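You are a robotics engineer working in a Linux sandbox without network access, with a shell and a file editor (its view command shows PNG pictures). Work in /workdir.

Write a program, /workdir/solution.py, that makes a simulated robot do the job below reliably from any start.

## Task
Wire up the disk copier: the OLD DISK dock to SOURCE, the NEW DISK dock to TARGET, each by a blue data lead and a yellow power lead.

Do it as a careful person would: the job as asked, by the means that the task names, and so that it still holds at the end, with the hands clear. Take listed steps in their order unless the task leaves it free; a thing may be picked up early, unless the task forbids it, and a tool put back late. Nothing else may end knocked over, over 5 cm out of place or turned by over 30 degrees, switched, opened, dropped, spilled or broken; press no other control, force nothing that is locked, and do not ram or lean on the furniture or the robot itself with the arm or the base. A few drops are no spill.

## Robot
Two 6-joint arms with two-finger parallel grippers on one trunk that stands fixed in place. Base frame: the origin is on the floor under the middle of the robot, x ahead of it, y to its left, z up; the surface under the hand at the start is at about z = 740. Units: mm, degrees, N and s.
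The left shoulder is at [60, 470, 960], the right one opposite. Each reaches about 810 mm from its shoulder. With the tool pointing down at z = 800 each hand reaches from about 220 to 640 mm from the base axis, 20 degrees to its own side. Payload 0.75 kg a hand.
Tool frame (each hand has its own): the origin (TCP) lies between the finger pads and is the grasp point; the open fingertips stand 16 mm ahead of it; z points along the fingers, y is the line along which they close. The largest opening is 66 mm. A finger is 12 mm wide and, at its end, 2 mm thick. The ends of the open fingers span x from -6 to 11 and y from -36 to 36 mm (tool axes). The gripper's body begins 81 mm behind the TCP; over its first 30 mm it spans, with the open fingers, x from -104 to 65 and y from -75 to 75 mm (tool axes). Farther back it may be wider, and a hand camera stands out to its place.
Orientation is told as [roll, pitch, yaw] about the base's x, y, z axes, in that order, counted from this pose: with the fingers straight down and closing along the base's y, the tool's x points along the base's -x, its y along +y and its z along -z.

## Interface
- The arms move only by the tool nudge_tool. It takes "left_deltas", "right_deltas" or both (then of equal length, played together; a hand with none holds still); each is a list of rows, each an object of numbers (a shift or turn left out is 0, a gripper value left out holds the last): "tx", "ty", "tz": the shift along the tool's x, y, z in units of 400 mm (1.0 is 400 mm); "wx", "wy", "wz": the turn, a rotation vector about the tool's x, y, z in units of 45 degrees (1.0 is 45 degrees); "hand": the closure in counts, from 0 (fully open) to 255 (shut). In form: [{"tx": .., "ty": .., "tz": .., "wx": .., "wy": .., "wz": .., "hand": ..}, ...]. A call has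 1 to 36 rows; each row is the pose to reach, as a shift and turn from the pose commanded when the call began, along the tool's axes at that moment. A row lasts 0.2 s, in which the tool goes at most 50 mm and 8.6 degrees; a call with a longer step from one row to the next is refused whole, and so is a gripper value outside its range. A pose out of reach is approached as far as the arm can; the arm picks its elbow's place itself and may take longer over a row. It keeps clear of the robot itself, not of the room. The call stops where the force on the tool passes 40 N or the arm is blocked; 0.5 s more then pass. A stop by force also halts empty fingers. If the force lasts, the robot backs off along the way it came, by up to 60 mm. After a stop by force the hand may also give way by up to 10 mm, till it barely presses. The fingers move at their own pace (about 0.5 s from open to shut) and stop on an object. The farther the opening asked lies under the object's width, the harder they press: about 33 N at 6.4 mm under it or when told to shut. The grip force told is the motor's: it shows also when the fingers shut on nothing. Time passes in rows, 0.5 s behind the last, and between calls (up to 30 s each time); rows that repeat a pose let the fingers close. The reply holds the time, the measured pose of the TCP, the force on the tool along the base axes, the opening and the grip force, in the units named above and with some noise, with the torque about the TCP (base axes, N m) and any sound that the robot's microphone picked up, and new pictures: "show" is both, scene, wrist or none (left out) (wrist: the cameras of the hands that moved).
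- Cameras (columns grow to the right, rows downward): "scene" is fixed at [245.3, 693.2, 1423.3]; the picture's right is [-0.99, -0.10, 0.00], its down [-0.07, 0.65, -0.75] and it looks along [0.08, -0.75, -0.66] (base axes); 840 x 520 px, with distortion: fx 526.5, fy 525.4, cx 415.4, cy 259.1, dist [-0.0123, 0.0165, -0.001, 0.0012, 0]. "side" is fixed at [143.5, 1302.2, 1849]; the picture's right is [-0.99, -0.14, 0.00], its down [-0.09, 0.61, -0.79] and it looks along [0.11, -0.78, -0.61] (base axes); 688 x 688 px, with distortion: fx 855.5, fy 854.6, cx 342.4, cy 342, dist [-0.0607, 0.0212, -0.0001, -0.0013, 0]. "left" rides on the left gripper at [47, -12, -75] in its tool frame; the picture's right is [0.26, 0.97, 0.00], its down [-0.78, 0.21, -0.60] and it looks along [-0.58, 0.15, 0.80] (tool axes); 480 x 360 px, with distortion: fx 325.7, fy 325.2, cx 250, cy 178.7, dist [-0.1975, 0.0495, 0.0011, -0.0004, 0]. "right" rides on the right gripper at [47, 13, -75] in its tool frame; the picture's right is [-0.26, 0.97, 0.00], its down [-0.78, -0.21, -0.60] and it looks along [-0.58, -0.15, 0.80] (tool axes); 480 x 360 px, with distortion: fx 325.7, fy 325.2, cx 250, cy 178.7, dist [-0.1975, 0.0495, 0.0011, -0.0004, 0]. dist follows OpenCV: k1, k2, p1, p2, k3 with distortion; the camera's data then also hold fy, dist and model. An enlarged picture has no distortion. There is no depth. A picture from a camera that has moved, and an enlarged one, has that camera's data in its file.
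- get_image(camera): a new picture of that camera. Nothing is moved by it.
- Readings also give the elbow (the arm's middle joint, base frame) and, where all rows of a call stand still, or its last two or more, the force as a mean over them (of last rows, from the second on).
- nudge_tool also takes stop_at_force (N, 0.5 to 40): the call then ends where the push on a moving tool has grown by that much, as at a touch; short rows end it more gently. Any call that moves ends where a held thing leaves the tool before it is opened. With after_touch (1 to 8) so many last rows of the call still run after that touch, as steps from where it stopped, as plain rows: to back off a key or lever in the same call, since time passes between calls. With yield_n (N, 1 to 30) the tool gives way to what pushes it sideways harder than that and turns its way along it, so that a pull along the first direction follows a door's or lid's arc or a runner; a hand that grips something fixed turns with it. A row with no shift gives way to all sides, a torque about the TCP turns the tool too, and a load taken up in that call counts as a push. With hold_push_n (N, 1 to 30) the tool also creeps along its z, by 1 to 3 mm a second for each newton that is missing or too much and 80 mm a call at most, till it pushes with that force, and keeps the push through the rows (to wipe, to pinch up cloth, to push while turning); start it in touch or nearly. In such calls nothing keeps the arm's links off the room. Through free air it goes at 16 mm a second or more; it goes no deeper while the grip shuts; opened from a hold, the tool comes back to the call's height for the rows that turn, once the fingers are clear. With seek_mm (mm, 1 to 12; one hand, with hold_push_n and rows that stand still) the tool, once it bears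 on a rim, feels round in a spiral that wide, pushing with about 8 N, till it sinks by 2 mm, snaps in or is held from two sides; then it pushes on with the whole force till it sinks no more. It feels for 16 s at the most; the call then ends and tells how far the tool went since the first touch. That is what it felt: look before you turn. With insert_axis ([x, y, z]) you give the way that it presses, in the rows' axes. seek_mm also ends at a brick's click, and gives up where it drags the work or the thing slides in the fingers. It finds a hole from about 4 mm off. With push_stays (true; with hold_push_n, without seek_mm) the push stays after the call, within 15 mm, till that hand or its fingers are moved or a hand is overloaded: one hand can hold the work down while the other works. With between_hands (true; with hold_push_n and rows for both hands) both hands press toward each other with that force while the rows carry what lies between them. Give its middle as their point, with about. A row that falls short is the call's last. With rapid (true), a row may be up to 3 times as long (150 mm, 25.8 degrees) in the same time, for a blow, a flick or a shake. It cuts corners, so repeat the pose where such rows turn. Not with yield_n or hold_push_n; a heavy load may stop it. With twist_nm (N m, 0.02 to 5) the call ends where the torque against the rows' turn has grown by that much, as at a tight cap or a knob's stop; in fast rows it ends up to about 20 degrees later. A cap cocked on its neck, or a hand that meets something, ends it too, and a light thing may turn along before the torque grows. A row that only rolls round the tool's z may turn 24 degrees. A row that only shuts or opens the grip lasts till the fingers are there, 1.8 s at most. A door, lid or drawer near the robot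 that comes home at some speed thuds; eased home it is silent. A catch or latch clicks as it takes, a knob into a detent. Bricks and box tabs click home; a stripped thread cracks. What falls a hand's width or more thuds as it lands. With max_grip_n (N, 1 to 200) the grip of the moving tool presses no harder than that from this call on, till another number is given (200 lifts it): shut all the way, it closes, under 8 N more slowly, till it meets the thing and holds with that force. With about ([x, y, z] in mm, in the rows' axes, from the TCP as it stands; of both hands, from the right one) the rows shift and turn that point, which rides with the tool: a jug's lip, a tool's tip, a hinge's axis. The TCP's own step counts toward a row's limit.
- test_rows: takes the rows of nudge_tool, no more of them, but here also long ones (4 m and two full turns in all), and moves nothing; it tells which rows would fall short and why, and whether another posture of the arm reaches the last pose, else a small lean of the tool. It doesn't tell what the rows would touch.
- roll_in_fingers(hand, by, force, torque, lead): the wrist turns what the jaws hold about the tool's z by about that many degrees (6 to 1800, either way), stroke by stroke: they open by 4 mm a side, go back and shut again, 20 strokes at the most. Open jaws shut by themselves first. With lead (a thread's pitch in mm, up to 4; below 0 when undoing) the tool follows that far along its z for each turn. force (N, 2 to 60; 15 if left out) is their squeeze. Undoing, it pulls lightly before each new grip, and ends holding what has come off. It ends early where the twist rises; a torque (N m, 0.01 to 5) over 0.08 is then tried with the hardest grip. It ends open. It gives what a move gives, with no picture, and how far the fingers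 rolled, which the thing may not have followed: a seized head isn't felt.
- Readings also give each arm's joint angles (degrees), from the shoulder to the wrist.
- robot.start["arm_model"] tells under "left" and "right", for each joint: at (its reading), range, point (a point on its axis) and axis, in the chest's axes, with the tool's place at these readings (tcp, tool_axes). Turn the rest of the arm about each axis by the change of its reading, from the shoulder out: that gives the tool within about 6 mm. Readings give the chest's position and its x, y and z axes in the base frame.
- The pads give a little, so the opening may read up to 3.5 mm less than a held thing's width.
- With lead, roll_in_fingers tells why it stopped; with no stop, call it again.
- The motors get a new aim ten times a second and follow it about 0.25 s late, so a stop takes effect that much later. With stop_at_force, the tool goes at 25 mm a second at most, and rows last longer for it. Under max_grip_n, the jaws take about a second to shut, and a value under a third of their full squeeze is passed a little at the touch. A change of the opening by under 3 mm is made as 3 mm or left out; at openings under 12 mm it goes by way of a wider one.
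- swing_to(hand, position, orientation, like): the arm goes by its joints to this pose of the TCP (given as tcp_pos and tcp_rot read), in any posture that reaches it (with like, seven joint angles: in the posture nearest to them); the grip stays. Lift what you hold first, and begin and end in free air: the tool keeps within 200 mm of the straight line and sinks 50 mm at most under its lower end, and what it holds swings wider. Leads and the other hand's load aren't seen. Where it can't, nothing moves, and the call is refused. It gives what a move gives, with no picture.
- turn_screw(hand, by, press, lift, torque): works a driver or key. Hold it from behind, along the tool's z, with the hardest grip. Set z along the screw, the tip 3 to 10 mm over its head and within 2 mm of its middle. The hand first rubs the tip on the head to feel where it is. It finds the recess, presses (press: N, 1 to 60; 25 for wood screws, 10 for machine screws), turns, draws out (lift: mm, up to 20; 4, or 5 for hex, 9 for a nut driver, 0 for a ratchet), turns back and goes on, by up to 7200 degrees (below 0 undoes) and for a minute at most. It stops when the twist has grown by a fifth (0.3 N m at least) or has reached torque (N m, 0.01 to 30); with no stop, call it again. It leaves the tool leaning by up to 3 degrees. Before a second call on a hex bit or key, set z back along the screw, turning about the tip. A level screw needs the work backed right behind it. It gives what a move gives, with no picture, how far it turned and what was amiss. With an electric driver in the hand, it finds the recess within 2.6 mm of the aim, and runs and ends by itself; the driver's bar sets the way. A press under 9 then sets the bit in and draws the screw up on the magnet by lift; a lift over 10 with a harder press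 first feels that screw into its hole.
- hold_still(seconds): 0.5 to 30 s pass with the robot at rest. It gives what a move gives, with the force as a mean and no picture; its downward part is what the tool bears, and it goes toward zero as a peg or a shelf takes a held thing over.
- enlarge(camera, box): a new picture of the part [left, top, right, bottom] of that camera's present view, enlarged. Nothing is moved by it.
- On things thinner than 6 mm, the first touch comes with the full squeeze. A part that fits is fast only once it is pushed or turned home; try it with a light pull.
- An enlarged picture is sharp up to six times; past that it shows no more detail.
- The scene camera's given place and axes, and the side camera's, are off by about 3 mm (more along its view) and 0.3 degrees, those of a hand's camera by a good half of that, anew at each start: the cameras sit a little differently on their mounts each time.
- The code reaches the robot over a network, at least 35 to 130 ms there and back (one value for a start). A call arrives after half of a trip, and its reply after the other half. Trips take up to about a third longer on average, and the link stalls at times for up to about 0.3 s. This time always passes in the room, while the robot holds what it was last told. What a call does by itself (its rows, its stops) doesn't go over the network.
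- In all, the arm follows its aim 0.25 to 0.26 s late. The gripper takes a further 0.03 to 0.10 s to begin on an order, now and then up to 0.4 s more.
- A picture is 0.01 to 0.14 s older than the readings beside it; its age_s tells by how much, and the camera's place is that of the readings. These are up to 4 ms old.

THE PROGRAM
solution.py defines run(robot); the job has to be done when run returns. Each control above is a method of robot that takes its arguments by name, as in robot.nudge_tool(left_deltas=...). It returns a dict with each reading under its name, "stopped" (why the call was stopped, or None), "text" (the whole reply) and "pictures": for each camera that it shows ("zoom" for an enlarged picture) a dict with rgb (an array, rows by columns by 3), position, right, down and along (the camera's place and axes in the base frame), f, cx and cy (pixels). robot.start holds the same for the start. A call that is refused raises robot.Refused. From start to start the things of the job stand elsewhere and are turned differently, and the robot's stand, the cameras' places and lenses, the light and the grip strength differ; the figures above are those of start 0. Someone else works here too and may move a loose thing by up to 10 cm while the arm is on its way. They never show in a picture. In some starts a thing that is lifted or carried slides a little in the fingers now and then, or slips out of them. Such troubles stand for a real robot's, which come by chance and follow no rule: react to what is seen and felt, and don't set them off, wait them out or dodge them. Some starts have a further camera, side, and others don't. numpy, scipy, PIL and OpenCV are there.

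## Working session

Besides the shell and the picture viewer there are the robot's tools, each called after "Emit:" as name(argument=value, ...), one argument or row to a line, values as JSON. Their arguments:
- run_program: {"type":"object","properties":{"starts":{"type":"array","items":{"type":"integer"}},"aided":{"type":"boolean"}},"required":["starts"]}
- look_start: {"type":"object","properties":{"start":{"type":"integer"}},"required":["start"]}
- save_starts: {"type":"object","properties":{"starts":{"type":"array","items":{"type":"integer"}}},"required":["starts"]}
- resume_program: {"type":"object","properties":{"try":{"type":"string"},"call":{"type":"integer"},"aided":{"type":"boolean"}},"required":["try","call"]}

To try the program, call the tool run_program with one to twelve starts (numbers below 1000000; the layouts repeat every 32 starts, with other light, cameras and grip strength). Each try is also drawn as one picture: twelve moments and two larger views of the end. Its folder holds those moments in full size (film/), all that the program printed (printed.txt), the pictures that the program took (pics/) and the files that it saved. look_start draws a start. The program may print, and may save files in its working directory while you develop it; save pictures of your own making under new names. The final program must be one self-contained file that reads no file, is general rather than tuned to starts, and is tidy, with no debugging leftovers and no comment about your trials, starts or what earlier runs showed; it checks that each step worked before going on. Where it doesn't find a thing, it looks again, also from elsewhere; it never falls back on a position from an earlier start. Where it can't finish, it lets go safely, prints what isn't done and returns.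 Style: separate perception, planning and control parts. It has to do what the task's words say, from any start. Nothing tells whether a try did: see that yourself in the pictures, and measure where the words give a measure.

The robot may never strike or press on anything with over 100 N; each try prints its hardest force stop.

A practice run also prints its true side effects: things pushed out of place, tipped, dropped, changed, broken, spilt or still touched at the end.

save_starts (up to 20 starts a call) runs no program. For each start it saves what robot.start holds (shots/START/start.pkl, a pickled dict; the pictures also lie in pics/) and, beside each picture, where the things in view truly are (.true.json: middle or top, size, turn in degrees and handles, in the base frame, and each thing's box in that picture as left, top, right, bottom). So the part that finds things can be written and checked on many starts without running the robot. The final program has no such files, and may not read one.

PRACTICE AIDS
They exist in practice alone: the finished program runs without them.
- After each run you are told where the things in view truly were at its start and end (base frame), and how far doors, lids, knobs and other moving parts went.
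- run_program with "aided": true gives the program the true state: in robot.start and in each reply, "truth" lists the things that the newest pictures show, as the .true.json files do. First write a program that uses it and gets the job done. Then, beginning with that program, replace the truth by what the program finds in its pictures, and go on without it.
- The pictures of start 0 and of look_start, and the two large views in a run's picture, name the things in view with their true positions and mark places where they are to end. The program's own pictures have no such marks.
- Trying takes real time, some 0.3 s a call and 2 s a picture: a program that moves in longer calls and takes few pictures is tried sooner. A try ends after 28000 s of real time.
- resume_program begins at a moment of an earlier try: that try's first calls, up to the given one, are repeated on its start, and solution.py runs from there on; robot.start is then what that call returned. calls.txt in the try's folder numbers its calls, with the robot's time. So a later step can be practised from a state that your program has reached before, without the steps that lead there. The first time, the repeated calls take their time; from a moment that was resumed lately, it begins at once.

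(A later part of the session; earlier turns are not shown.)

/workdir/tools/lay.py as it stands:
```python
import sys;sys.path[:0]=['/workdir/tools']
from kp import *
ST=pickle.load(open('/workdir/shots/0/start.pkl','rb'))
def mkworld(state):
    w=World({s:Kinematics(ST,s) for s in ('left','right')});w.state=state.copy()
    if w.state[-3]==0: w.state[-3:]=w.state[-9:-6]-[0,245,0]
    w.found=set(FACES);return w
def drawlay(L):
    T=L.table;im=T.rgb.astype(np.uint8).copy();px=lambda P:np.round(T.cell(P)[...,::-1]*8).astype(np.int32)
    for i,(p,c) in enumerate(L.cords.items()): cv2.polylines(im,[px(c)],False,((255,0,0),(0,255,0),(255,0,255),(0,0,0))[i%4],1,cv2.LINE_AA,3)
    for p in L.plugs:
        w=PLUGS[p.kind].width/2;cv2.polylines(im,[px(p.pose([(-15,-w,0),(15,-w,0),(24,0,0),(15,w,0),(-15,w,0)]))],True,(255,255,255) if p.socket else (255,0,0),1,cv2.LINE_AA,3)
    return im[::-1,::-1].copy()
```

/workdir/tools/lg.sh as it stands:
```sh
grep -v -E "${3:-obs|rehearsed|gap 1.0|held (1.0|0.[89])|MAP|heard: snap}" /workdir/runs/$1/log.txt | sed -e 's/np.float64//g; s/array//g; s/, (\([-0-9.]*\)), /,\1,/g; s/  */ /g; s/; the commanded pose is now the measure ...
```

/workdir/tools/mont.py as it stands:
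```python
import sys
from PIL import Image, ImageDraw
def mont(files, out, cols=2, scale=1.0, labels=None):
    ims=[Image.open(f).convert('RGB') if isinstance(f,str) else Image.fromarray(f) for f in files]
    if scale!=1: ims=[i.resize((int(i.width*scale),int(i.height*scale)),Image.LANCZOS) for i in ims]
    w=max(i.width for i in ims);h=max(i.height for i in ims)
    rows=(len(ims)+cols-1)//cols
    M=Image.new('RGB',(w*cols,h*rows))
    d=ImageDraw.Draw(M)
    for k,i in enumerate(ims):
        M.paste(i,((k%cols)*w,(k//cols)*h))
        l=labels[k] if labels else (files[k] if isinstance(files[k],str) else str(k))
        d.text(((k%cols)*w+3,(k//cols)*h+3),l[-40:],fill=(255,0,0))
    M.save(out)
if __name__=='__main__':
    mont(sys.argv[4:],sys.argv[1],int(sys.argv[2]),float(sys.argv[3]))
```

```bash
cd /workdir && cat src/h_control.py src/i_skills.py
```

```text
# ======================================================================================
# Control: one arm
# ======================================================================================

class Setback(Exception):
    """A step that didn't work out; the robot lets go, looks again and plans anew."""


class Arm:
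    """Moves one hand to true poses, allowing for the errors of its readings and the friction of its joints."""

    # How far each joint trails its command when it turns, how far it sags, and its stiffness (N mm per radian).
    FRICTION = np.radians([0.28, 0.85, 0.65, 0.22, 0.35, 0.4])
    SAG = np.radians([0, -0.35, 0.15, 0, -0.1, 0])
    STIFFNESS = np.array([1250, 4600, 4000, 1100, 2200, 500]) / DEG
    # The first joint gives no more torque once it trails by about this much.
    MOST_LEAD = 6.8 * DEG

    def __init__(self, robot, world, side):
        self.robot, self.world, self.side = robot, world, side
        self.model = world.kinematics[side]
        self._read(robot.start)
        self.command, self.command_known, self.settled = self.read_tool, True, True
        picture = robot.start["pictures"][side]
        self.mount = self.given_mount = self.read_tool.inverse() @ self._camera_pose(picture)
        self.lens = self.view(picture)
        self.calibrate(self.lens)

    @staticmethod
    def _camera_pose(picture):
        return Pose(squared_up(np.transpose([picture[k] for k in ("right", "down", "along")])), picture["position"])

    def _read(self, reply):
        self.reply = reply
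        self.read_tool = Pose.from_reading(reply[self.side + "_tcp_pos"], reply[self.side + "_tcp_rot"])
        self.joints = self.model.fit(self.read_tool, reply[self.side + "_joint angles"])
        self.opening = reply[self.side + "_grip_width"]
        self.force = np.array(reply[self.side + "_ft_force"])

    @property
    def tool(self):
        """Where the tool truly is."""
        return self.read_tool.moved(self.world.error(self.side, self.joints))

    def view(self, picture):
        read_tool = self._camera_pose(picture) @ self.given_mount.inverse()
        return View(picture, self.side, self.joints, read_tool, self.mount)

    @property
    def calibrated(self):
        return self.mount is not self.given_mount

    def calibrate(self, view):
        """Finds where the camera truly sits on the hand, if the open fingertips stand out in this picture."""
        self.mount = self.lens.mount = locate_camera(view) or self.mount

    def settle(self):
        """Waits till the soft joints have stopped creeping, so that a picture agrees with the readings."""
        if not self.settled:
            self._read(self.robot.hold_still(seconds=0.7))
            self.settled = True

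    def look(self):
        return self.view(self.robot.get_image(camera=self.side)["pictures"][self.side])

    def zoom(self, point, radius):
        """An enlarged picture round a point given in the tool's axes."""
        seen = self.mount.inverse()(point)
        half = np.clip(radius * self.lens.K[0, 0] / np.linalg.norm(seen), 30, 170) * np.array([4 / 3, 1])
        middle = np.clip(self.lens.pixels(seen), half, [self.lens.width, self.lens.height] - half)
        box = [int(edge) for edge in (*(middle - half), *(middle + half))]
        return self.view(self.robot.enlarge(camera=self.side, box=box)["pictures"]["zoom"])

    def joints_for(self, pose):
        """The joint readings at which the tool truly has this pose."""
        joints = self.model.inverse(pose, self.joints)
        for _ in range(2):
            joints = self.model.inverse(pose.moved(-self.world.error(self.side, joints)), joints)
        return joints

    def _play(self, commands, pace, opening=None, **options):
        """Plays the commanded poses, cut into rows of at most pace mm; tells whether they ran to their end."""
        poses, last = [], self.command
        for command in commands:
            twist = last.twist_to(command)
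            count = max(1, int(np.ceil(max(np.linalg.norm(twist[:3]) / pace, np.linalg.norm(twist[3:]) / (7 * DEG)))))
            poses += [last.moved(twist * (i + 1) / count) for i in range(count)]
            last = command
        for first in range(0, len(poses), 36):
            rows = []
            for pose in poses[first:first + 36]:
                local = self.command.inverse() @ pose
                row = dict(zip(("tx", "ty", "tz", "wx", "wy", "wz"),
                               np.r_[local.p / 400, turn_vector(local.R) / (45 * DEG)].tolist()))
                if opening is not None:
                    row["hand"] = round(255 * (1 - opening / FULL_OPENING))
                rows.append(row)
            self._read(self.robot.nudge_tool(**{self.side + "_deltas": rows}, **options))
            self.command, self.settled = pose, False
            if self.reply["stopped"]:
                self.command, self.command_known = self.read_tool, True
                return False
            if "out of reach" in self.reply["text"]:
                self.command_known = False
        return True

    def renew_command(self):
        """In free air: tells the arm its pose outright, if a row that fell short has left its command unknown."""
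        if not self.command_known:
            pose = self.read_tool
            position, orientation = pose.reading()
            self._read(self.robot.swing_to(hand=self.side, position=position, orientation=orientation,
                                           like=self.reply[self.side + "_joint angles"]))
            self.command, self.command_known = pose, True

    def _lead(self, joints, before):
        """By how much the command has to lead joints that come from the angles before."""
        return self.SAG + self.FRICTION * np.tanh((joints - before) / (0.1 * DEG))

    def _command(self, pose, before):
        """The command that brings the tool from the joint angles before to a true pose."""
        joints = self.joints_for(pose)
        return self.model.forward(self.model.within_range(joints + self._lead(joints, before), 1.5 * DEG))[0]

    def move(self, *poses, pace=40.0, opening=None, **options):
        """Goes through true poses along straight lines."""
        befores = [self.joints] + [self.joints_for(pose) for pose in poses]
        commands = [self._command(pose, before) for pose, before in zip(poses, befores)]
        if not self._play(commands, pace, opening, **options):
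            raise Setback(self.reply["stopped"])

    def travel(self, pose, pace=40.0, opening=None):
        """Goes along a straight line through free air, turning the hand the way round that its joints allow."""
        start, change = self.tool.p, self.model.inverse(pose, self.model.zero) - self.joints
        between = [Pose(self.model.forward(self.joints + change * share)[0].R, start + (pose.p - start) * share)
                   for share in (1 / 3, 2 / 3) if np.linalg.norm(self.tool.twist_to(pose)[3:]) > 60 * DEG
                   or np.abs(change).max() > np.pi]
        self.move(*between, pose, pace=pace, opening=opening)

    def approach(self, pose, run_up, opening=None):
        """Comes to a pose from run_up before it, always in the same way, so that it always errs alike."""
        start = pose.shifted(run_up)
        first, last = self._command(start, self.joints_for(pose)), self._command(pose, self.joints_for(start))
        steps = [first.moved(first.twist_to(last) * share) for share in (0.25, 0.5, 0.75, 1, 1)]
        self._play([first] * 3 + steps, 30.0, opening)

    def rehearse(self, pose, run_up, tolerance, tries, opening=None):
        """Repeats an approach until it ends near enough; returns the twist that makes up for its error."""
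        trim = np.zeros(6)
        for attempt in range(tries):
            self.approach(pose.moved(trim), run_up, opening)
            error = pose.twist_to(self.tool)
            if self.reply["stopped"] or np.linalg.norm(error[:3]) > 15:
                raise Setback("the hand is held back")
            trim -= error * (0.7 if attempt else 1.0)
            if np.linalg.norm(np.cross(error[:3], unit(run_up))) < tolerance:
                break
        return trim

    def push(self, pose, force, point):
        """Holds the tool at a pose and presses at a point of it, with as much sideways as the first joint needs."""
        joints = self.joints_for(pose)
        lead = self._lead(joints, self.joints_for(pose.shifted(-10 * unit(force))))
        jacobian = carried_twist(pose.p, pose(point))[:3] @ self.model.forward(joints)[1]
        give = jacobian.T / self.STIFFNESS[:, None]
        lead = lead + give @ force
        sideways = (np.clip(lead[0], -self.MOST_LEAD, self.MOST_LEAD) - lead[0]) / give[0, 1]
        self._play([self.model.forward(joints + lead + give[:, 1] * sideways)[0]] * 2, 15.0)

    def rest(self):
        """Stops pressing on anything."""
        self._play([self.model.forward(self.joints + self.SAG)[0]] * 2, 30.0)

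    def grip(self, opening, **options):
        self._play([self.command] * 2, 40.0, opening, **options)

    def heard(self, sound):
        return any(line.startswith("heard") and sound in line for line in self.reply["text"].splitlines())


# ======================================================================================
# Control: handling one plug
# ======================================================================================

class Handler:
    """Takes one plug with one hand and plugs it in or lays it down, checking each stage."""

    RUN_UP = 16.0
    # Where to aim, across and up from the socket's middle, at each new touch.
    AIMS = [(0, 0), (0, 0), (0, 1.1), (0, -1.1), (1.1, 0), (-1.1, 0), (1.3, 1.6), (-1.3, 1.6), (1.3, -1.6), (-1.3, -1.6)]
    # The rising push (N), and how deep the nose has to be after each (mm) if it has found the hole.
    PUSHES = [(4, 1.3), (9, 2.0), (14, 2.8), (18, 3.2), (22, 3.5), (26, 3.5), (30, 3.5), (33, 3.5)]
    BOTTOMING_FORCE, MOST_PULL = 20, 25
    ENTERED_DEPTH = 4.5
    # A plug is home within the first gap (mm), and has yet to snap in if it stands out by more than the second.
    HOME_GAP, SNAP_GAP = 1.3, 1.8

    def __init__(self, arm, planner, kind):
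        self.arm, self.world, self.planner = arm, arm.world, planner
        self.kind, self.shape = kind, PLUGS[kind]
        # The plug's pose in the tool's axes: as it was taken, and as it was last seen.
        self.first_hold = self.hold = None
        self.carrying = False

    @property
    def holding(self):
        diagonal = np.hypot(self.shape.width, self.shape.height)
        return self.hold is not None and self.shape.height - 3.5 < self.arm.opening < diagonal

    @property
    def tip(self):
        """The held plug's tip in the tool's axes."""
        return self.hold @ Pose(p=self.shape.tip)

    def _shot_of(self, pose, radius):
        """An enlarged shot of a plug."""
        self.arm.settle()
        return self.world.shot(self.arm.zoom(self.arm.tool.inverse()(pose(-4 * EX)), radius))

    def examine(self, step, eye):
        """Measures a loose plug's pose from near by; tells whether it lies as the step supposes."""
        plug, tool = step.plug, step.grasp.tool
        self.arm.travel(backed(tool, ENTRY_DISTANCE), opening=36)
        self.arm.move(backed(tool, 45), pace=25)
        shot = self._shot_of(plug.pose, 30)
        pose = locate_loose_plug(shot, plug)
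        if pose is None:
            shots = [self._shot_of(plug.pose, 42)]
            self.arm.move(self.planner.other_viewpoint(self.arm.side, backed(tool, 45)), opening=FULL_OPENING)
            pose = search_loose_plug(shots + [self._shot_of(plug.pose, 42)], plug, eye)
            self.arm.move(backed(tool, ENTRY_DISTANCE), opening=36)
        if pose is None:
            raise Setback("the plug isn't where it was")
        was_on_edge, plug.pose = plug.on_edge, pose
        change = tool.twist_to(grip_frame(plug) @ step.grasp.hold.inverse())
        return np.linalg.norm(change[:3]) < 10 and np.linalg.norm(change[3:]) < 14 * DEG and plug.on_edge == was_on_edge

    def _shut_at(self, tool, opening):
        """Brings the open fingers to a pose, by a way that is rehearsed just short of it, and shuts them."""
        run_up = -tool.R[:, 2] * self.RUN_UP
        trim = self.arm.rehearse(backed(tool, self.RUN_UP), run_up, 1.0 + (opening - self.shape.width) / 15, 4, opening)
        self.arm.approach(tool.moved(trim), run_up)
        shortfall = tool.p - self.arm.tool.p
        if np.linalg.norm(shortfall) > 5.5:
            raise Setback("something is in the fingers' way")
        if shortfall @ tool.R[:, 2] > 1.5:
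            self.arm.rest()
        self.arm.grip(0)

    def _close_on(self, frame, middle, hold, opening):
        """Shuts the fingers on a plug that has its middle here, coming to it as to one with this frame."""
        self._shut_at(frame @ hold.inverse(), opening)
        self.first_hold = self.hold = pinched(self.arm.tool.inverse() @ Pose(frame.R, middle))
        if not self.holding:
            raise Setback("the fingers didn't shut on the plug")

    def _sits_square(self):
        return -3.5 < self.arm.opening - self.shape.width < -0.4

    def _square_up(self):
        """Rocks a plug that is caught by its corners, under a light grip, so that it settles between the pads."""
        plug = self.arm.tool @ self.hold
        self.arm.grip(0, max_grip_n=3)
        try:
            self.arm.move(*(plug @ Pose(turn(EX * angle * DEG)) @ self.hold.inverse() for angle in (9, -9, 6, -6, 0)))
        finally:
            self.arm.grip(0, max_grip_n=200)

    def pick_up(self, step):
        plug = step.plug
        self._close_on(grip_frame(plug), plug.pose.p, step.grasp.hold, step.grasp.opening)
        if step.spot is None and not self._sits_square():
            self._square_up()
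        self.carrying = True
        self.arm.move(backed(self.arm.tool, ENTRY_DISTANCE), pace=20, stop_at_force=self.MOST_PULL)
        if not self.holding:
            raise Setback("the plug has slipped out")

    def drag(self, step):
        """Pinches a plug's cord and draws the plug along the table to the step's spot."""
        grasp = step.grasp
        self.arm.travel(backed(grasp.tool, ENTRY_DISTANCE), opening=grasp.opening)
        self._shut_at(grasp.tool, grasp.opening)
        if not 0.5 < self.arm.opening < 3 * self.shape.cord_radius:
            raise Setback("the fingers didn't shut on the cord")
        way = [tool.shifted(DRAG_HEIGHT * EZ) for tool in (grasp.tool, step.spot @ grasp.hold.inverse())]
        self.arm.move(*way, stop_at_force=self.MOST_PULL)
        self._release()
        self.arm.move(backed(self.arm.tool, ENTRY_DISTANCE), pace=25)

    def pull_out(self, step):
        """Draws a plug out of the socket that it is in."""
        label = step.plug.socket
        gap = self.gap(label)
        if gap is None:
            raise Setback("the plug isn't in its socket")
        pose = self.world.seat(label, self.kind) @ Pose(p=-gap * EX)
        self._close_on(pose, pose.p, step.grasp.hold, step.grasp.opening)
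        self._withdraw(label)
        self.carrying = True

    def _release(self):
        self.hold, self.carrying = None, False
        self.arm.grip(min(max(self.arm.opening, self.shape.width) + 12, FULL_OPENING))

    def lay_down(self, spot):
        tool = spot.shifted(EZ) @ self.hold.inverse()
        if self.arm.tool.p[2] < TABLE_Z + 75 and self.arm.tool.p[0] > self.world.front - 50:
            self.arm.move(self.arm.tool.shifted(-20 * EX), pace=15)
        self.arm.travel(backed(tool, ENTRY_DISTANCE), pace=25)
        self.arm.move(backed(tool, 20), pace=20)
        self.arm.move(tool.moved(-backed(tool, 20).twist_to(self.arm.tool)), pace=8)
        self._release()
        self.arm.move(backed(self.arm.tool, ENTRY_DISTANCE), pace=25)

    def _measure_hold(self):
        if not self.holding:
            raise Setback("the plug has slipped out")
        view = self.arm.zoom(self.hold(-3 * EX), 20)
        hold = locate_held_plug(view, self.kind, self.first_hold)
        if hold is None or not self._sits_square():
            raise Setback("the plug sits askew in the fingers")
        if is_overlaid(view, self.kind, hold):
            raise Setback("another cord has come along with the plug")
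        self.hold = hold

    def _find_socket(self, label):
        """Corrects a socket's place by a new picture of the face that it is in."""
        name = face_with(label)
        self.arm.settle()
        if name not in self.world.observe(self.arm.look()):
            self.world.doubted.add(name)
            raise Setback(f"the {name} isn't where it was")

    def _sight(self, label):
        """Finds the socket and the held plug anew; returns the tool's pose with the plug's tip at the mouth."""
        self._find_socket(label)
        self._measure_hold()
        if self.planner.socket_cost(self.arm.side, label, self.kind, self.hold) == np.inf:
            raise Setback("held like this, the plug can't go in")
        return self.world.socket(label, self.kind) @ self.tip.inverse()

    def _depth(self, label):
        """Where the held plug's tip is, in the axes of a socket's mouth."""
        return (self.world.socket(label, self.kind).inverse() @ self.arm.tool)(self.tip.p)

    def _push_home(self, label, tool, pushes):
        """Pushes ever harder along the socket till the plug snaps in and bottoms out; false if it hasn't entered."""
        inward = self.world.socket(label, self.kind).R[:, 0]

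        def push(force):
            self.arm.push(tool.shifted(inward * max(self._depth(label)[0], 3)), inward * force, self.tip.p)
            return self._depth(label)[0]

        for force, least_depth in pushes:
            depth = push(force)
            if self.arm.heard("snap") or depth > self.shape.nose_length + 1.5:
                push(self.BOTTOMING_FORCE)
                return True
            if depth < least_depth or not self.holding:
                return False
        return depth > self.ENTERED_DEPTH

    def _withdraw(self, label):
        """Draws the held plug straight out of a socket."""
        outward = -self.world.socket(label, self.kind).R[:, 0]
        self.arm.rest()
        for force in (6, 12, 17, 21, 25, 28, 31):
            if self._depth(label)[0] > 2.5 and self.holding:
                self.arm.push(self.arm.tool, outward * force, self.tip.p)
        self.arm.rest()
        if self._depth(label)[0] > 2.5:
            self.carrying = False
            raise Setback("the plug is stuck in the socket")

    def plug_in(self, label):
        socket = self.world.socket(label, self.kind)
        inward, run_up = socket.R[:, 0], -socket.R[:, 0] * self.RUN_UP
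        self._measure_hold()
        self.arm.travel((socket @ self.tip.inverse()).shifted(38 * EZ - 50 * inward), pace=25)
        self._measure_hold()
        self.arm.move((socket @ self.tip.inverse()).shifted(-26 * inward), pace=15)
        trim = self.arm.rehearse(self._sight(label).shifted(-7 * inward), run_up, 0.8, 5)
        for aim in self.AIMS:
            tool = self._sight(label).shifted(socket.R[:, 1:] @ aim)
            self.arm.approach(tool.shifted(3 * inward).moved(trim), run_up)
            miss = socket.R[:, 1:] @ (self._depth(label)[1:] - aim)
            if self._push_home(label, tool.moved(trim), self.PUSHES):
                return self._leave_in_socket()
            self._withdraw(label)
            trim[:3] -= 0.7 * miss
            self.arm.approach(tool.shifted(-7 * inward).moved(trim), run_up)
        raise Setback("the plug doesn't find the socket")

    def _leave_in_socket(self):
        self.arm.rest()
        self._release()
        self.arm.move(backed(self.arm.tool, 45), pace=15)

    def gap(self, label):
        """Looks from near by how far a plug stands out of its socket; None if it isn't in it."""
        hold = self.planner.socket_hold(self.arm.side, label, self.kind)
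        self.arm.travel(backed(self.world.seat(label, self.kind) @ hold.inverse(), 45), opening=FULL_OPENING)
        self._find_socket(label)
        seat = self.world.seat(label, self.kind)
        return gap_to_seat(self._shot_of(seat, 24), self.kind, seat)

    def make_sure(self, label):
        """Pushes a plug home again if it stands out; tells whether it is home now."""
        for attempt in range(4):
            gap = self.gap(label)
            home = gap is not None and gap < self.HOME_GAP + 0.3 * attempt
            if home or gap is None or attempt == 3:
                return home
            pose = self.world.seat(label, self.kind) @ Pose(p=-gap * EX)
            self._close_on(pose, pose.p, self.planner.socket_hold(self.arm.side, label, self.kind), self.shape.width + 14)
            self._push_home(label, self.world.socket(label, self.kind) @ self.tip.inverse(),
                            [(force, -5) for force, _ in self.PUSHES[2:] if gap > self.SNAP_GAP or force < 25])
            self._leave_in_socket()

    def perform(self, step):
        """Carries out a step; tells whether it has brought the plug home."""
        if step.grasp.by_cord:
            self.drag(step)
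            return False
        if step.plug.socket:
            self.pull_out(step)
        else:
            self.pick_up(step)
        if step.spot is not None:
            self.lay_down(step.spot)
            return False
        self.plug_in(step.label)
        return self.make_sure(step.label)

    def recover(self, step=None, layout=None):
        """After a setback: lays a plug that is carried on a clear spot, and draws the hand clear."""
        self.arm.rest()
        with suppress(Setback):
            if self.carrying and self.holding:
                spot = self.planner.spot_for(step, layout, self.arm.tool, self.hold)
                self.lay_down(spot or grip_frame(step.plug))
        self.arm.rest()
        self._release()
        with suppress(Setback):
            self.arm.move(backed(self.arm.tool, max(0.0, TABLE_Z + 110 - self.arm.tool.p[2])), pace=20)
```

```bash
cd /workdir && cat src/j_job.py; cat dev/hooks.py dev/dbg.py
```

```text
# ======================================================================================
# The job
# ======================================================================================

class Job:
    """Finds the boxes, then looks, plans and moves one plug at a time until all four leads are home."""

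    ROUNDS = 60
    # The places from which the left hand looks over the table (the right one opposite), and its swings there.
    EYES = [(280, 90, 1110), (330, 150, 1080), (240, 60, 1060)]
    SWINGS = np.radians([22, 0, -26, -50])
    NEAR_LINKS = dict(zip(SIDES, LINKS))

    def __init__(self, robot):
        self.robot = robot
        self.world = World({side: Kinematics(robot.start, side) for side in SIDES})
        self.arms = {side: Arm(robot, self.world, side) for side in SIDES}
        self.planner = Planner(self.world)
        self.parked = set()
        self.layout = None
        # The links and kinds that are seen to be joined by one lead, and the sockets whose plugs are seen to be home.
        self.wired, self.home = set(), set()

    def lift(self, side):
        arm = self.arms[side]
        if arm.tool.p[2] < TABLE_Z + 140:
            arm.move(backed(arm.tool, 60))

    def park(self, side):
        if side not in self.parked:
            self.lift(side)
            self.arms[side].travel(tool_pose([300, 400 * SIDES[side], TABLE_Z + 280]), opening=FULL_OPENING)
            self.parked.add(side)

    def take_turn(self, side):
        """Gives one arm the table to itself."""
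        self.park(other_side(side))
        self.parked.discard(side)
        return self.arms[side]

    def survey(self, side):
        """Finds the copier and the dock on this side by their print, and learns the arm's errors from them."""
        arm, sign, world = self.take_turn(side), SIDES[side], self.world
        self.lift(side)
        for x, y in ((330, 200), (300, 100), (300, 300)):
            if not arm.calibrated:
                arm.travel(tool_pose([x, sign * y, TABLE_Z + 200], -15 * DEG), opening=FULL_OPENING)
                arm.calibrate(arm.look())
        names = []
        for faces, places in ((["old dock", "new dock"], (250, 340, 160)), (["copier"], (40, 130, -30))):
            for x, y in itertools.product((350, 300, 390), places):
                arm.travel(self.planner.reachable(side, tool_pose([x, sign * y, TABLE_Z + 150], 20 * DEG)), opening=FULL_OPENING)
                arm.settle()
                name = world.discover(arm.look(), faces)
                if name is not None:
                    names.append(name)
                    break
        for name in reversed(names):
            for offset, lean, yaw in (((-95, 45, 65), 25, -15), ((-110, 5, 105), 12, 20)):
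                place = world.face(name).p + np.multiply(offset, [1, sign, 1])
                arm.move(self.planner.reachable(side, tool_pose(place, lean * DEG, sign * yaw * DEG)))
                arm.settle()
                world.observe(arm.look())

    def look_over_table(self, side, eye):
        """Maps the leads from one point, and notes which are in their sockets."""
        arm, sign, views = self.take_turn(side), SIDES[side], []
        turns = [turn(EX * sign * swing) @ tool_pose([0, 0, 0], -20 * DEG).R for swing in self.SWINGS]
        poses = [Pose(axes, np.multiply(eye, [1, sign, 1]) - axes @ arm.mount.p) for axes in turns]
        self.lift(side)
        for pose in poses:
            arm.travel(pose, opening=FULL_OPENING)
            views.append(arm.look())
        self.layout = Layout(TableMap([self.world.shot(view) for view in views]), self.world, self.layout)
        for crossing in self.layout.crossings():
            self.layout.buried.append(self._lower_lead(arm, poses, crossing))
        arm.renew_command()
        near, filled = self.NEAR_LINKS[side], {(plug.socket, plug.kind) for plug in self.layout.plugs}
        self.home -= {(label, kind) for label in near for kind in PLUGS} - filled
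        self.wired = {(link, kind) for link, kind in self.wired if link != near} | self.layout.wired()

    def _lower_lead(self, arm, poses, crossing):
        """A plug of the lead that lies below at a crossing."""
        first, second = crossing.plugs
        if first.kind != second.kind:
            return second if self.layout.first_shows_whole(crossing) else first
        arm.move(max(poses, key=lambda pose: room_in_view(arm.lens, (pose @ arm.mount).inverse()(crossing.point))))
        shot = self.world.shot(arm.zoom(arm.tool.inverse()(crossing.point), 14))
        return second if first_is_on_top(shot, first.kind, crossing.point, crossing.ways) else first

    def _handler(self, side, kind):
        return Handler(self.take_turn(side), self.planner, kind)

    def carry_out(self, step):
        plug, handler = step.plug, self._handler(step.side, step.plug.kind)
        try:
            for revisions in itertools.count():
                if plug.socket or step.grasp.by_cord or handler.examine(step, self.layout.table.eye):
                    break
                revised = self.planner.step_for(plug, step.label, self.layout)
                if revised is None or revisions == 2:
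                    raise Setback("the plug lies out of the fingers' reach")
                step, handler = revised, self._handler(revised.side, plug.kind)
            self.planner.note_move(step)
            if handler.perform(step):
                self.home.add((step.label, plug.kind))
        except Setback as setback:
            print(f"Trying again: {setback}")
            self.planner.note_failure(step)
            handler.recover(step, self.layout)

    def check_all(self):
        """Looks at each plug from near by, and pushes home any that stands out."""
        self.home = set()
        for label, kind in sorted(SOCKETS, key=lambda socket: self.world.socket(*socket).p[1]):
            handler = self._handler(self.planner.side_for(label, kind), kind)
            try:
                if handler.make_sure(label):
                    self.home.add((label, kind))
            except Setback:
                handler.recover()
        self.wired = {(link, kind) for link, kind in self.wired if all((label, kind) in self.home for label in link)}

    def work(self):
        side, came_for_step, fruitless = "left", False, 0
        for _ in range(self.ROUNDS):
            if self.world.doubted:
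                self.world.forget_doubted()
                for each in reversed(SIDES):
                    self.survey(each)
            if self.world.doubted or fruitless > 8:
                return
            self.look_over_table(side, self.EYES[fruitless % len(self.EYES)])
            if len(self.wired) == len(LINKS) * len(PLUGS):
                self.check_all()
                if not self.undone():
                    return
                fruitless += 1
                continue
            step = self.planner.next_step(self.layout, self.NEAR_LINKS[side])
            if step is None and fruitless >= 3:
                step = self.planner.undoing_step(self.layout)
            if step is None or (self.layout.doubt[step.plug.kind] and step.plug.partner.socket and fruitless < 2):
                fruitless += 1
                if step is None and fruitless % 2:
                    side = other_side(side)
            elif step.label not in self.NEAR_LINKS[side] and not came_for_step:
                side, came_for_step = other_side(side), True
            else:
                self.carry_out(step)
                side = next(each for each, link in self.NEAR_LINKS.items() if step.label in link)
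                came_for_step, fruitless = False, 0

    def undone(self):
        return [f"{kind} lead between {link[0]} and {link[1]}" for link in LINKS for kind in PLUGS
                if (link, kind) not in self.wired or any((label, kind) not in self.home for label in link)]


def run(robot):
    job = Job(robot)
    try:
        job.work()
    except (Setback, robot.Refused) as trouble:
        print(f"Stopping: {trouble}")
    for side in SIDES:
        with suppress(Setback, robot.Refused):
            job.park(side)
    undone = job.undone()
    print("Not done: " + "; ".join(undone) if undone else "All four leads are plugged in.")
import time as _time
LOG=open('log.txt','w');ROB=[None]
def log(*a): print(len(ROB[0].log)-1,*a,file=LOG,flush=True)
def extra(o): return [l for l in o['text'].split('\n') if not l.startswith(('left_','right_','chest','clock','stops so','left joints allow','right joints allow'))]
def hook(owner,name,after):
    f=owner[name] if isinstance(owner,dict) else getattr(owner,name)
    def g(*a,**k):
        r=f(*a,**k);after(r,*a,**k);return r
    if isinstance(owner,dict): owner[name]=g
    else: setattr(owner,name,g)
def ang(H): return np.round(turn_vector(H.R@turn(EY*np.pi))/DEG,1)
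G=globals();SHARE=[0];SUM=[]
def _bf(r,*a,**k): SHARE[0]=round(r[1],2)
hook(G,'best_fit',_bf)
def _ll(r,shot,plug):
    keep('loose',n=len(ROB[0].log)-1,view=shot[0],cam=shot[1],kind=plug.kind,prior=plug.pose,pose=r);log('  loose',SHARE[0],r and r.p-plug.pose.p,r and turn_vector(plug.pose.R.T@r.R)/DEG)
hook(G,'locate_loose_plug',_ll)
def _sl(r,shots,plug,eye):
    keep('search',n=len(ROB[0].log)-1,views=[s[0] for s in shots],cams=[s[1] for s in shots],kind=plug.kind,prior=plug.pose,eye=eye,pose=r);log('  SEARCH',SHARE[0],r and r.p-plug.pose.p,r and turn_vector(plug.pose.R.T@r.R)/DEG)
hook(G,'search_loose_plug',_sl)
def _ft(r,shot,kind,point,ways):
    keep('cross',n=len(ROB[0].log)-1,view=shot[0],cam=shot[1],kind=kind,point=point,ways=ways,first=r)
hook(G,'first_is_on_top',_ft)
hook(Job,'_lower_lead',lambda r,s,arm,poses,c:log('  CROSS',c.point.round(),'lower',r.kind,r.pose.p.round()))
_sa=Handler._shut_at
def _sa2(s,tool,opening):
    g=s.arm.grip
    def grip(o,**k):
        log('  short',(tool.p-s.arm.tool.p)@tool.R);g(o,**k)
    s.arm.grip=grip
    try: _sa(s,tool,opening)
    finally: del s.arm.grip
Handler._shut_at=_sa2
hook(Handler,'_square_up',lambda r,s:log('  SQUARED',s.arm.opening))
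def _lh(r,v,kind,hold):
    keep('held',n=len(ROB[0].log)-1,view=v,kind=kind,prior=hold,pose=r);log('  held',SHARE[0],r and r.p,r and ang(r))
hook(G,'locate_held_plug',_lh)
def _gs(r,shot,kind,seat):
    keep('gap',n=len(ROB[0].log)-1,view=shot[0],cam=shot[1],kind=kind,seat=seat,gap=r);log('  gap',SHARE[0],kind,r and round(r,2))
hook(G,'gap_to_seat',_gs)
hook(TableMap,'__init__',lambda r,s,shots:setattr(s,'src',([x[0] for x in shots],[x[1] for x in shots])))
def _ly(r,s,table,world,earlier=None):
    keep('map',n=len(ROB[0].log)-1,views=table.src[0],cams=table.src[1],state=world.state.copy(),cov=world.covariance.copy(),lj=world.last_joints.copy())
    log('MAP',table.src[0][0].side,s.choices,len(s.strays),[(p.kind[0],int(p.pose.p[0]),int(p.pose.p[1]),round(p.heading/DEG),round(p.score,2)) for p in s.plugs if not p.socket])
hook(Layout,'__init__',_ly)
def st(r): return r and (round(float(r.cost),2),r.plug.kind,r.plug.pose.p.round(),round(r.plug.roll/DEG),r.side,r.label,r.spot and (r.spot.p.round(),round(np.arctan2(r.spot.R[1,0],r.spot.R[0,0])/DEG)),'CORD' if r.grasp.by_cord else '',r.grasp.hold.p.round(1),ang(r.grasp.hold)[1],r.grasp.opening,round(float(r.grasp.cost),2))
hook(Planner,'next_step',lambda r,s,lay,near:log('STEP',st(r)))
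hook(Planner,'undoing_step',lambda r,s,lay:log('UNDO',st(r)))
def _pu(r,s,step): log('  PICKED',st(step));SUM.append(step.plug.kind[0]+('move' if step.spot else step.label)[0])
hook(Handler,'pick_up',_pu)
hook(Handler,'drag',lambda r,s,step:(log('  DRAGGED',st(step)),SUM.append(step.plug.kind[0]+'drag')))
hook(World,'discover',lambda r,s,v,n:log('discover',v.side,r,r and s.face(r).p))
hook(World,'observe',lambda r,s,v:log('  obs',r,tw(s.error(v.side,v.joints))))
hook(Arm,'rehearse',lambda r,s,pose,*a,**k:log('  rehearsed',tw(pose.twist_to(s.tool))[:3],'trim',tw(r),'q',(s.joints/DEG).round()))
hook(Arm,'grip',lambda r,s,o,**k:o==0 and not k and log('  grip',s.opening,s.reply[s.side+'_gripper_force'],s.force))
def _pl(r,s,*a,**k):
    if extra(s.reply): log('  !',extra(s.reply))
hook(Arm,'_play',_pl)
_ph=Handler._push_home
def _ph2(s,label,tool,pushes):
    tr=[s._depth(label).round(1).tolist()];p=s.arm.push
    def push(pose,F,pt): p(pose,F,pt);tr.append((round(np.linalg.norm(F)),round(s._depth(label)[0],1),round(-s.arm.force[0])))
    s.arm.push=push
    try: r=_ph(s,label,tool,pushes)
    finally: del s.arm.push
    log('  PUSH',s.arm.side,label,s.kind,r,str(tr).replace('np.float64',''),'end',s._depth(label),s.arm.force);SUM.append('' if r else 'x');return r
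Handler._push_home=_ph2
_print=print
def print(*a,**k):
    if 'file' not in k: log('SAY',*a)
    _print(*a,**k)
_run=run
def run(robot):
    resumed='arm_model' not in robot.start or robot.start['clock']>1
    ROB[0]=robot=Rec(robot);t=_time.time()
    if resumed:
        st=dict(pickle.load(open('/workdir/runs/'+open('/workdir/dev/resume.txt').read().strip()+'/calls.pkl','rb'))[0][2]);pics={}
        for s in SIDES:
            o=robot.r.hold_still(seconds=0.5)
            robot.r.swing_to(hand=s,position=o[s+'_tcp_pos'],orientation=o[s+'_tcp_rot'],like=o[s+'_joint angles'])
        o=robot.r.hold_still(seconds=0.7)
        for s in SIDES: pics[s]=robot.r.get_image(camera=s)['pictures'][s]
        st.update(o);st['pictures']=pics;robot.start=st;robot.log[0]=('start',{},st)
    try: _run(robot)
    finally: dump(robot);_print(' '.join(filter(None,SUM)),'real %d s'%(_time.time()-t))
import pickle
np.set_printoptions(precision=2,suppress=True,linewidth=200)
class Rec:
    def __init__(s,r): s.r=r;s.start=r.start;s.Refused=r.Refused;s.log=[('start',{},r.start)]
    def __getattr__(s,n):
        def f(**k):
            o=getattr(s.r,n)(**k);s.log.append((n,k,o));return o
        return f
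KEEP=[]
def keep(tag,**k): KEEP.append(dict(tag=tag,**k))
def plain(x):
    if isinstance(x,Pose): return ('Pose',x.R,x.p)
    if isinstance(x,View): return ('View',{k:plain(v) for k,v in x.__dict__.items() if k in ('rgb','K','dist','side','joints','read_tool','mount')})
    if isinstance(x,dict): return {k:plain(v) for k,v in x.items()}
    if isinstance(x,list): return [plain(v) for v in x]
    return x
def dump(robot):
    pickle.dump(plain(KEEP),open('keep.pkl','wb'))
    pickle.dump([(n,k,{a:b for a,b in o.items() if a!='pictures'}) for n,k,o in robot.log],open('calls.pkl','wb'))
def tw(t): return np.r_[t[:3],t[3:]/DEG]
```

```bash
cd /workdir && mkdir -p bak/src024 && cp src/*.py bak/src024/; ls runs | tail -20; grep -h -i "stop" runs/024_start36/log.txt | cut -c1-600 | head -8; cat tools/sub.py tools/allmaps.py tools/maps.py tools/ev.sh
```

```text
020_start31
020_start8
021_start12
021_start13
021_start14
021_start16
021_start24
021_start9
022_start32
022_start36
022_start37
022_start38
022_start39
022_start43
022_start47
022_start49
022_start50
022_start51
023_start36
024_start36
74   ! ["stopped in row 5 (right hand): the force on the tool changed by as much as was asked; the commanded pose now lies on the row's line, as far along as the tool got"]
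74 SAY Trying again: stopped in row 5 (right hand): the force on the tool changed by as much as was asked; the commanded pose now lies on the row's line, as far along as the tool got
96   ! ["stopped in row 3 (right hand): the force on the tool changed by as much as was asked; the commanded pose now lies on the row's line, as far along as the tool got"]
96 SAY Trying again: stopped in row 3 (right hand): the force on the tool changed by as much as was asked; the commanded pose now lies on the row's line, as far along as the tool got
249   ! ["stopped in row 3 (right hand): the force on the tool changed by as much as was asked; the commanded pose now lies on the row's line, as far along as the tool got"]
249 SAY Trying again: stopped in row 3 (right hand): the force on the tool changed by as much as was asked; the commanded pose now lies on the row's line, as far along as the tool got
def sub(p,*pairs):
    s=open(p).read()
    for a,b in pairs:
        assert s.count(a)==1,(p,a,s.count(a));s=s.replace(a,b)
    open(p,'w').write(s)
def between(p,a,b):
    s=open(p).read();return s[s.index(a):s.index(b,s.index(a))]
import sys;sys.path[:0]=['/workdir/tools']
from lay import *
for run in sys.argv[1:]:
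    L=None;o=[]
    for m in [k for k in kload(run) if k['tag']=='map']:
        w=mkworld(m['state']);L=Layout(TableMap(list(zip(m['views'],m['cams']))),w,L)
        f=lambda k:'%s/%d'%('+'.join(str(c) for c,_ in L.choices[k][1]),(L.choices[k][0]+[999])[1]-L.choices[k][0][0])
        o.append('%s%d:%s,%s,%d,%.2f'%(m['views'][0].side[0],len(L.plugs),f('data'),f('power'),len(L.strays),min(p.score for p in L.plugs)))
    print(run,' '.join(o))
import sys;sys.path[:0]=['/workdir/tools']
from lay import *
from PIL import Image
run=sys.argv[1];idx=[int(a) for a in sys.argv[2:]]
M=[k for k in kload(run) if k['tag']=='map'];ims=[]
for i in idx:
    m=M[i];w=mkworld(m['state']);L=Layout(TableMap(list(zip(m['views'],m['cams']))),w)
    print(i,m['n'],L.choices);ims.append(drawlay(L))
Image.fromarray(np.vstack(ims)).save('/workdir/v.png')
# events only
sh /workdir/tools/lg.sh $1 ${2:-0-9999} "obs|rehearsed|short|gap|held (1.0|0.[89])|MAP|heard: snap|PICKED|discover|grip (14.[6-9]|9.[7-9])|loose (1.0|0.9)|PUSH.*True|CROSS"
```

```bash
cd /workdir && sh tools/ev.sh 024_start36 0-300 | cut -c1-260 | head -70; grep -h "stopped" runs/02[0-3]*/log.txt | grep -v SAY | sed 's/^[0-9]* *//; s/row [0-9]*/row N/' | sort | uniq -c | sort -rn | cut -c1-400 | head
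```

```text
48 STEP (2.48, 'data', ([492., -90., 745.]), 0, 'right', 'NEW DISK', (([ 444., -144., 745.]), 48), 'CORD', ([-80.2, 25.9, 33.1]),14.9,24.4, 0.61)
57 STEP None
66 STEP (1.84, 'data', ([490., -92., 745.]), 0, 'right', 'NEW DISK', (([ 411., -140., 745.]), 28), 'CORD', ([-77.7, 101.8, 9.7]),-0.0,24.4, 0.6)
73 grip 1.9 33.2 [1.1 0.6 5.7]
74 ! ["stopped in row 5 (right hand): the force on the tool changed by as much as was asked; the commanded pose now lies on the row's line, as far along as the tool got"]
74 SAY Trying again: stopped in row 5 (right hand): the force on the tool changed by as much as was asked; the commanded pose now lies on the row's line, as far along as the tool got
87 STEP (2.07, 'data', ([411., -66., 745.]), 0, 'right', 'NEW DISK', (([ 331., -117., 745.]), 34), 'CORD', ([-51.4, -19.5, 9.7]),-0.0,24.4, 0.16)
95 grip 1.2 33.0 [0.5 0.4 2.3]
96 ! ["stopped in row 3 (right hand): the force on the tool changed by as much as was asked; the commanded pose now lies on the row's line, as far along as the tool got"]
96 SAY Trying again: stopped in row 3 (right hand): the force on the tool changed by as much as was asked; the commanded pose now lies on the row's line, as far along as the tool got
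109 STEP (3.01, 'data', ([425., -68., 745.]), 0, 'right', 'NEW DISK', (([ 328., -112., 745.]), 34), 'CORD', ([-51.5, 118.9, 9.7]),-0.0,24.4, 0.6)
116 grip 0.0 26.0 [2.5 0.9 3.3]
116 SAY Trying again: the fingers didn't shut on the cord
129 STEP None
138 STEP None
146 STEP None
155 STEP None
155 UNDO None
163 STEP None
163 UNDO None
172 STEP None
172 UNDO None
180 STEP None
180 UNDO None
189 STEP None
189 UNDO None
197 STEP (3.24, 'data', ([422., -69., 745.]), 0, 'right', 'NEW DISK', (([ 322., -103., 745.]), 24), 'CORD', ([-28.6, -26.7, 9.7]),-0.0,24.4, 0.08)
202 SAY Trying again: something is in the fingers' way
215 STEP None
224 STEP None
232 STEP (4.33, 'data', ([426., -72., 745.]), 0, 'right', 'NEW DISK', (([ 324., -101., 745.]), 20), 'CORD', ([-111.1, -26.6, 9.7]),-0.0,24.4, 0.6)
241 STEP (4.33, 'data', ([427., -70., 745.]), 0, 'right', 'NEW DISK', (([ 334., -114., 745.]), 31), 'CORD', ([28.5, 41.6, 4. ]),8.5,24.4, 0.84)
248 grip 3.1 33.4 [4.2 4.7 5.4]
249 ! ["stopped in row 3 (right hand): the force on the tool changed by as much as was asked; the commanded pose now lies on the row's line, as far along as the tool got"]
249 SAY Trying again: stopped in row 3 (right hand): the force on the tool changed by as much as was asked; the commanded pose now lies on the row's line, as far along as the tool got
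262 STEP None
271 STEP (2.19, 'data', ([417., -87., 745.]), 0, 'right', 'NEW DISK', None, '', ([ 2.9, 0. , 14.2]),26.0,28.0, 2.19)
280 STEP None
288 STEP (2.64, 'data', ([421., -86., 745.]), 0, 'right', 'NEW DISK', None, '', ([ 2.9, 0. , 14.2]),26.0,23.0, 2.64)
292 loose 0.87 [-2.27 0.59 -0.06] [ 2.73 -0.4 -1. ]
297 grip 5.3 32.9 [2.8 3.1 2.8]
297 SAY Trying again: the fingers didn't shut on the plug
      2 ! ['stopped in row N (right hand): the force on the tool passed its limit at 52 N (the readings are from after the stop); the commanded pose is now the measured one']
      2 ! ['stopped in row N (left hand): the force on the tool passed its limit at 40 N (the readings are from after the stop); the commanded pose is now the measured one']
      1 ! ['stopped in row N (right hand): the held thing left the tool; the commanded pose is now the measured one']
      1 ! ['stopped in row N (right hand): the force on the tool passed its limit at 40 N (the readings are from after the stop); the commanded pose is now the measured one']
      1 ! ['heard: thud', 'stopped in row N (left hand): the held thing left the tool; the commanded pose is now the measured one']
```

```bash
cd /workdir && cat tools/lay.py tools/kp.py; time python3 tools/allmaps.py 023_start36; python3 tools/maps.py 023_start36 2 3 4
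```

```text
import sys;sys.path[:0]=['/workdir/tools']
from kp import *
ST=pickle.load(open('/workdir/shots/0/start.pkl','rb'))
def mkworld(state):
    w=World({s:Kinematics(ST,s) for s in ('left','right')});w.state=state.copy()
    if w.state[-3]==0: w.state[-3:]=w.state[-9:-6]-[0,245,0]
    w.found=set(FACES);return w
def drawlay(L):
    T=L.table;im=T.rgb.astype(np.uint8).copy();px=lambda P:np.round(T.cell(P)[...,::-1]*8).astype(np.int32)
    for i,(p,c) in enumerate(L.cords.items()): cv2.polylines(im,[px(c)],False,((255,0,0),(0,255,0),(255,0,255),(0,0,0))[i%4],1,cv2.LINE_AA,3)
    for p in L.plugs:
        w=PLUGS[p.kind].width/2;cv2.polylines(im,[px(p.pose([(-15,-w,0),(15,-w,0),(24,0,0),(15,w,0),(-15,w,0)]))],True,(255,255,255) if p.socket else (255,0,0),1,cv2.LINE_AA,3)
    return im[::-1,::-1].copy()
import sys,pickle,glob,warnings;sys.path[:0]=['/workdir/tools'];warnings.simplefilter('ignore')
from mont import mont
exec(''.join(open(f).read() for f in sorted(glob.glob('/workdir/src/*.py'))))
np.set_printoptions(precision=2,suppress=True,linewidth=200)
def tw(t): return np.r_[t[:3],t[3:]/DEG]
def unplain(x):
    if isinstance(x,tuple) and len(x) and isinstance(x[0],str) and x[0]=='Pose': return Pose(x[1],x[2])
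    if isinstance(x,tuple) and len(x) and isinstance(x[0],str) and x[0]=='View':
        d=unplain(x[1]);K=d['K']
        return View(dict(rgb=d['rgb'],f=K[0,0],fy=K[1,1],cx=K[0,2],cy=K[1,2],dist=d['dist']),d['side'],d['joints'],d['read_tool'],d['mount'])
    if isinstance(x,dict): return {k:unplain(v) for k,v in x.items()}
    if isinstance(x,list): return [unplain(v) for v in x]
    return x
def kload(run): return unplain(pickle.load(open(f'/workdir/runs/{run}/keep.pkl','rb')))
023_start36 l8:16+33/152,16+11/142,21,1.06 r8:21+15/179,17+10/156,119,1.13 r7:20+14/179,17/183,440,1.27 r7:20+11/173,18/182,420,1.27 r8:20+16/177,17+25/120,71,1.03 r8:20+16/179,17+19/175,126,1.30 r8:19+14/167,16+33/147,80,1.24 r8:20+12/171,17+20/146,94,1.25 r8:19+14/180,16+19/142,149,1.30
2 74 {'data': ([34, 195, 213], [(20, 408), (14, 352)]), 'power': ([117, 300, 9290], [(17, 404)])}
3 97 {'data': ([32, 193, 211], [(20, 408), (11, 352)]), 'power': ([118, 300, 9227], [(18, 404)])}
4 114 {'data': ([36, 216, 219], [(20, 408), (16, 352)]), 'power': ([42, 162, 225], [(17, 408), (25, 376)])}
real	0m37.845s
user	0m37.478s
sys	0m0.636s
```

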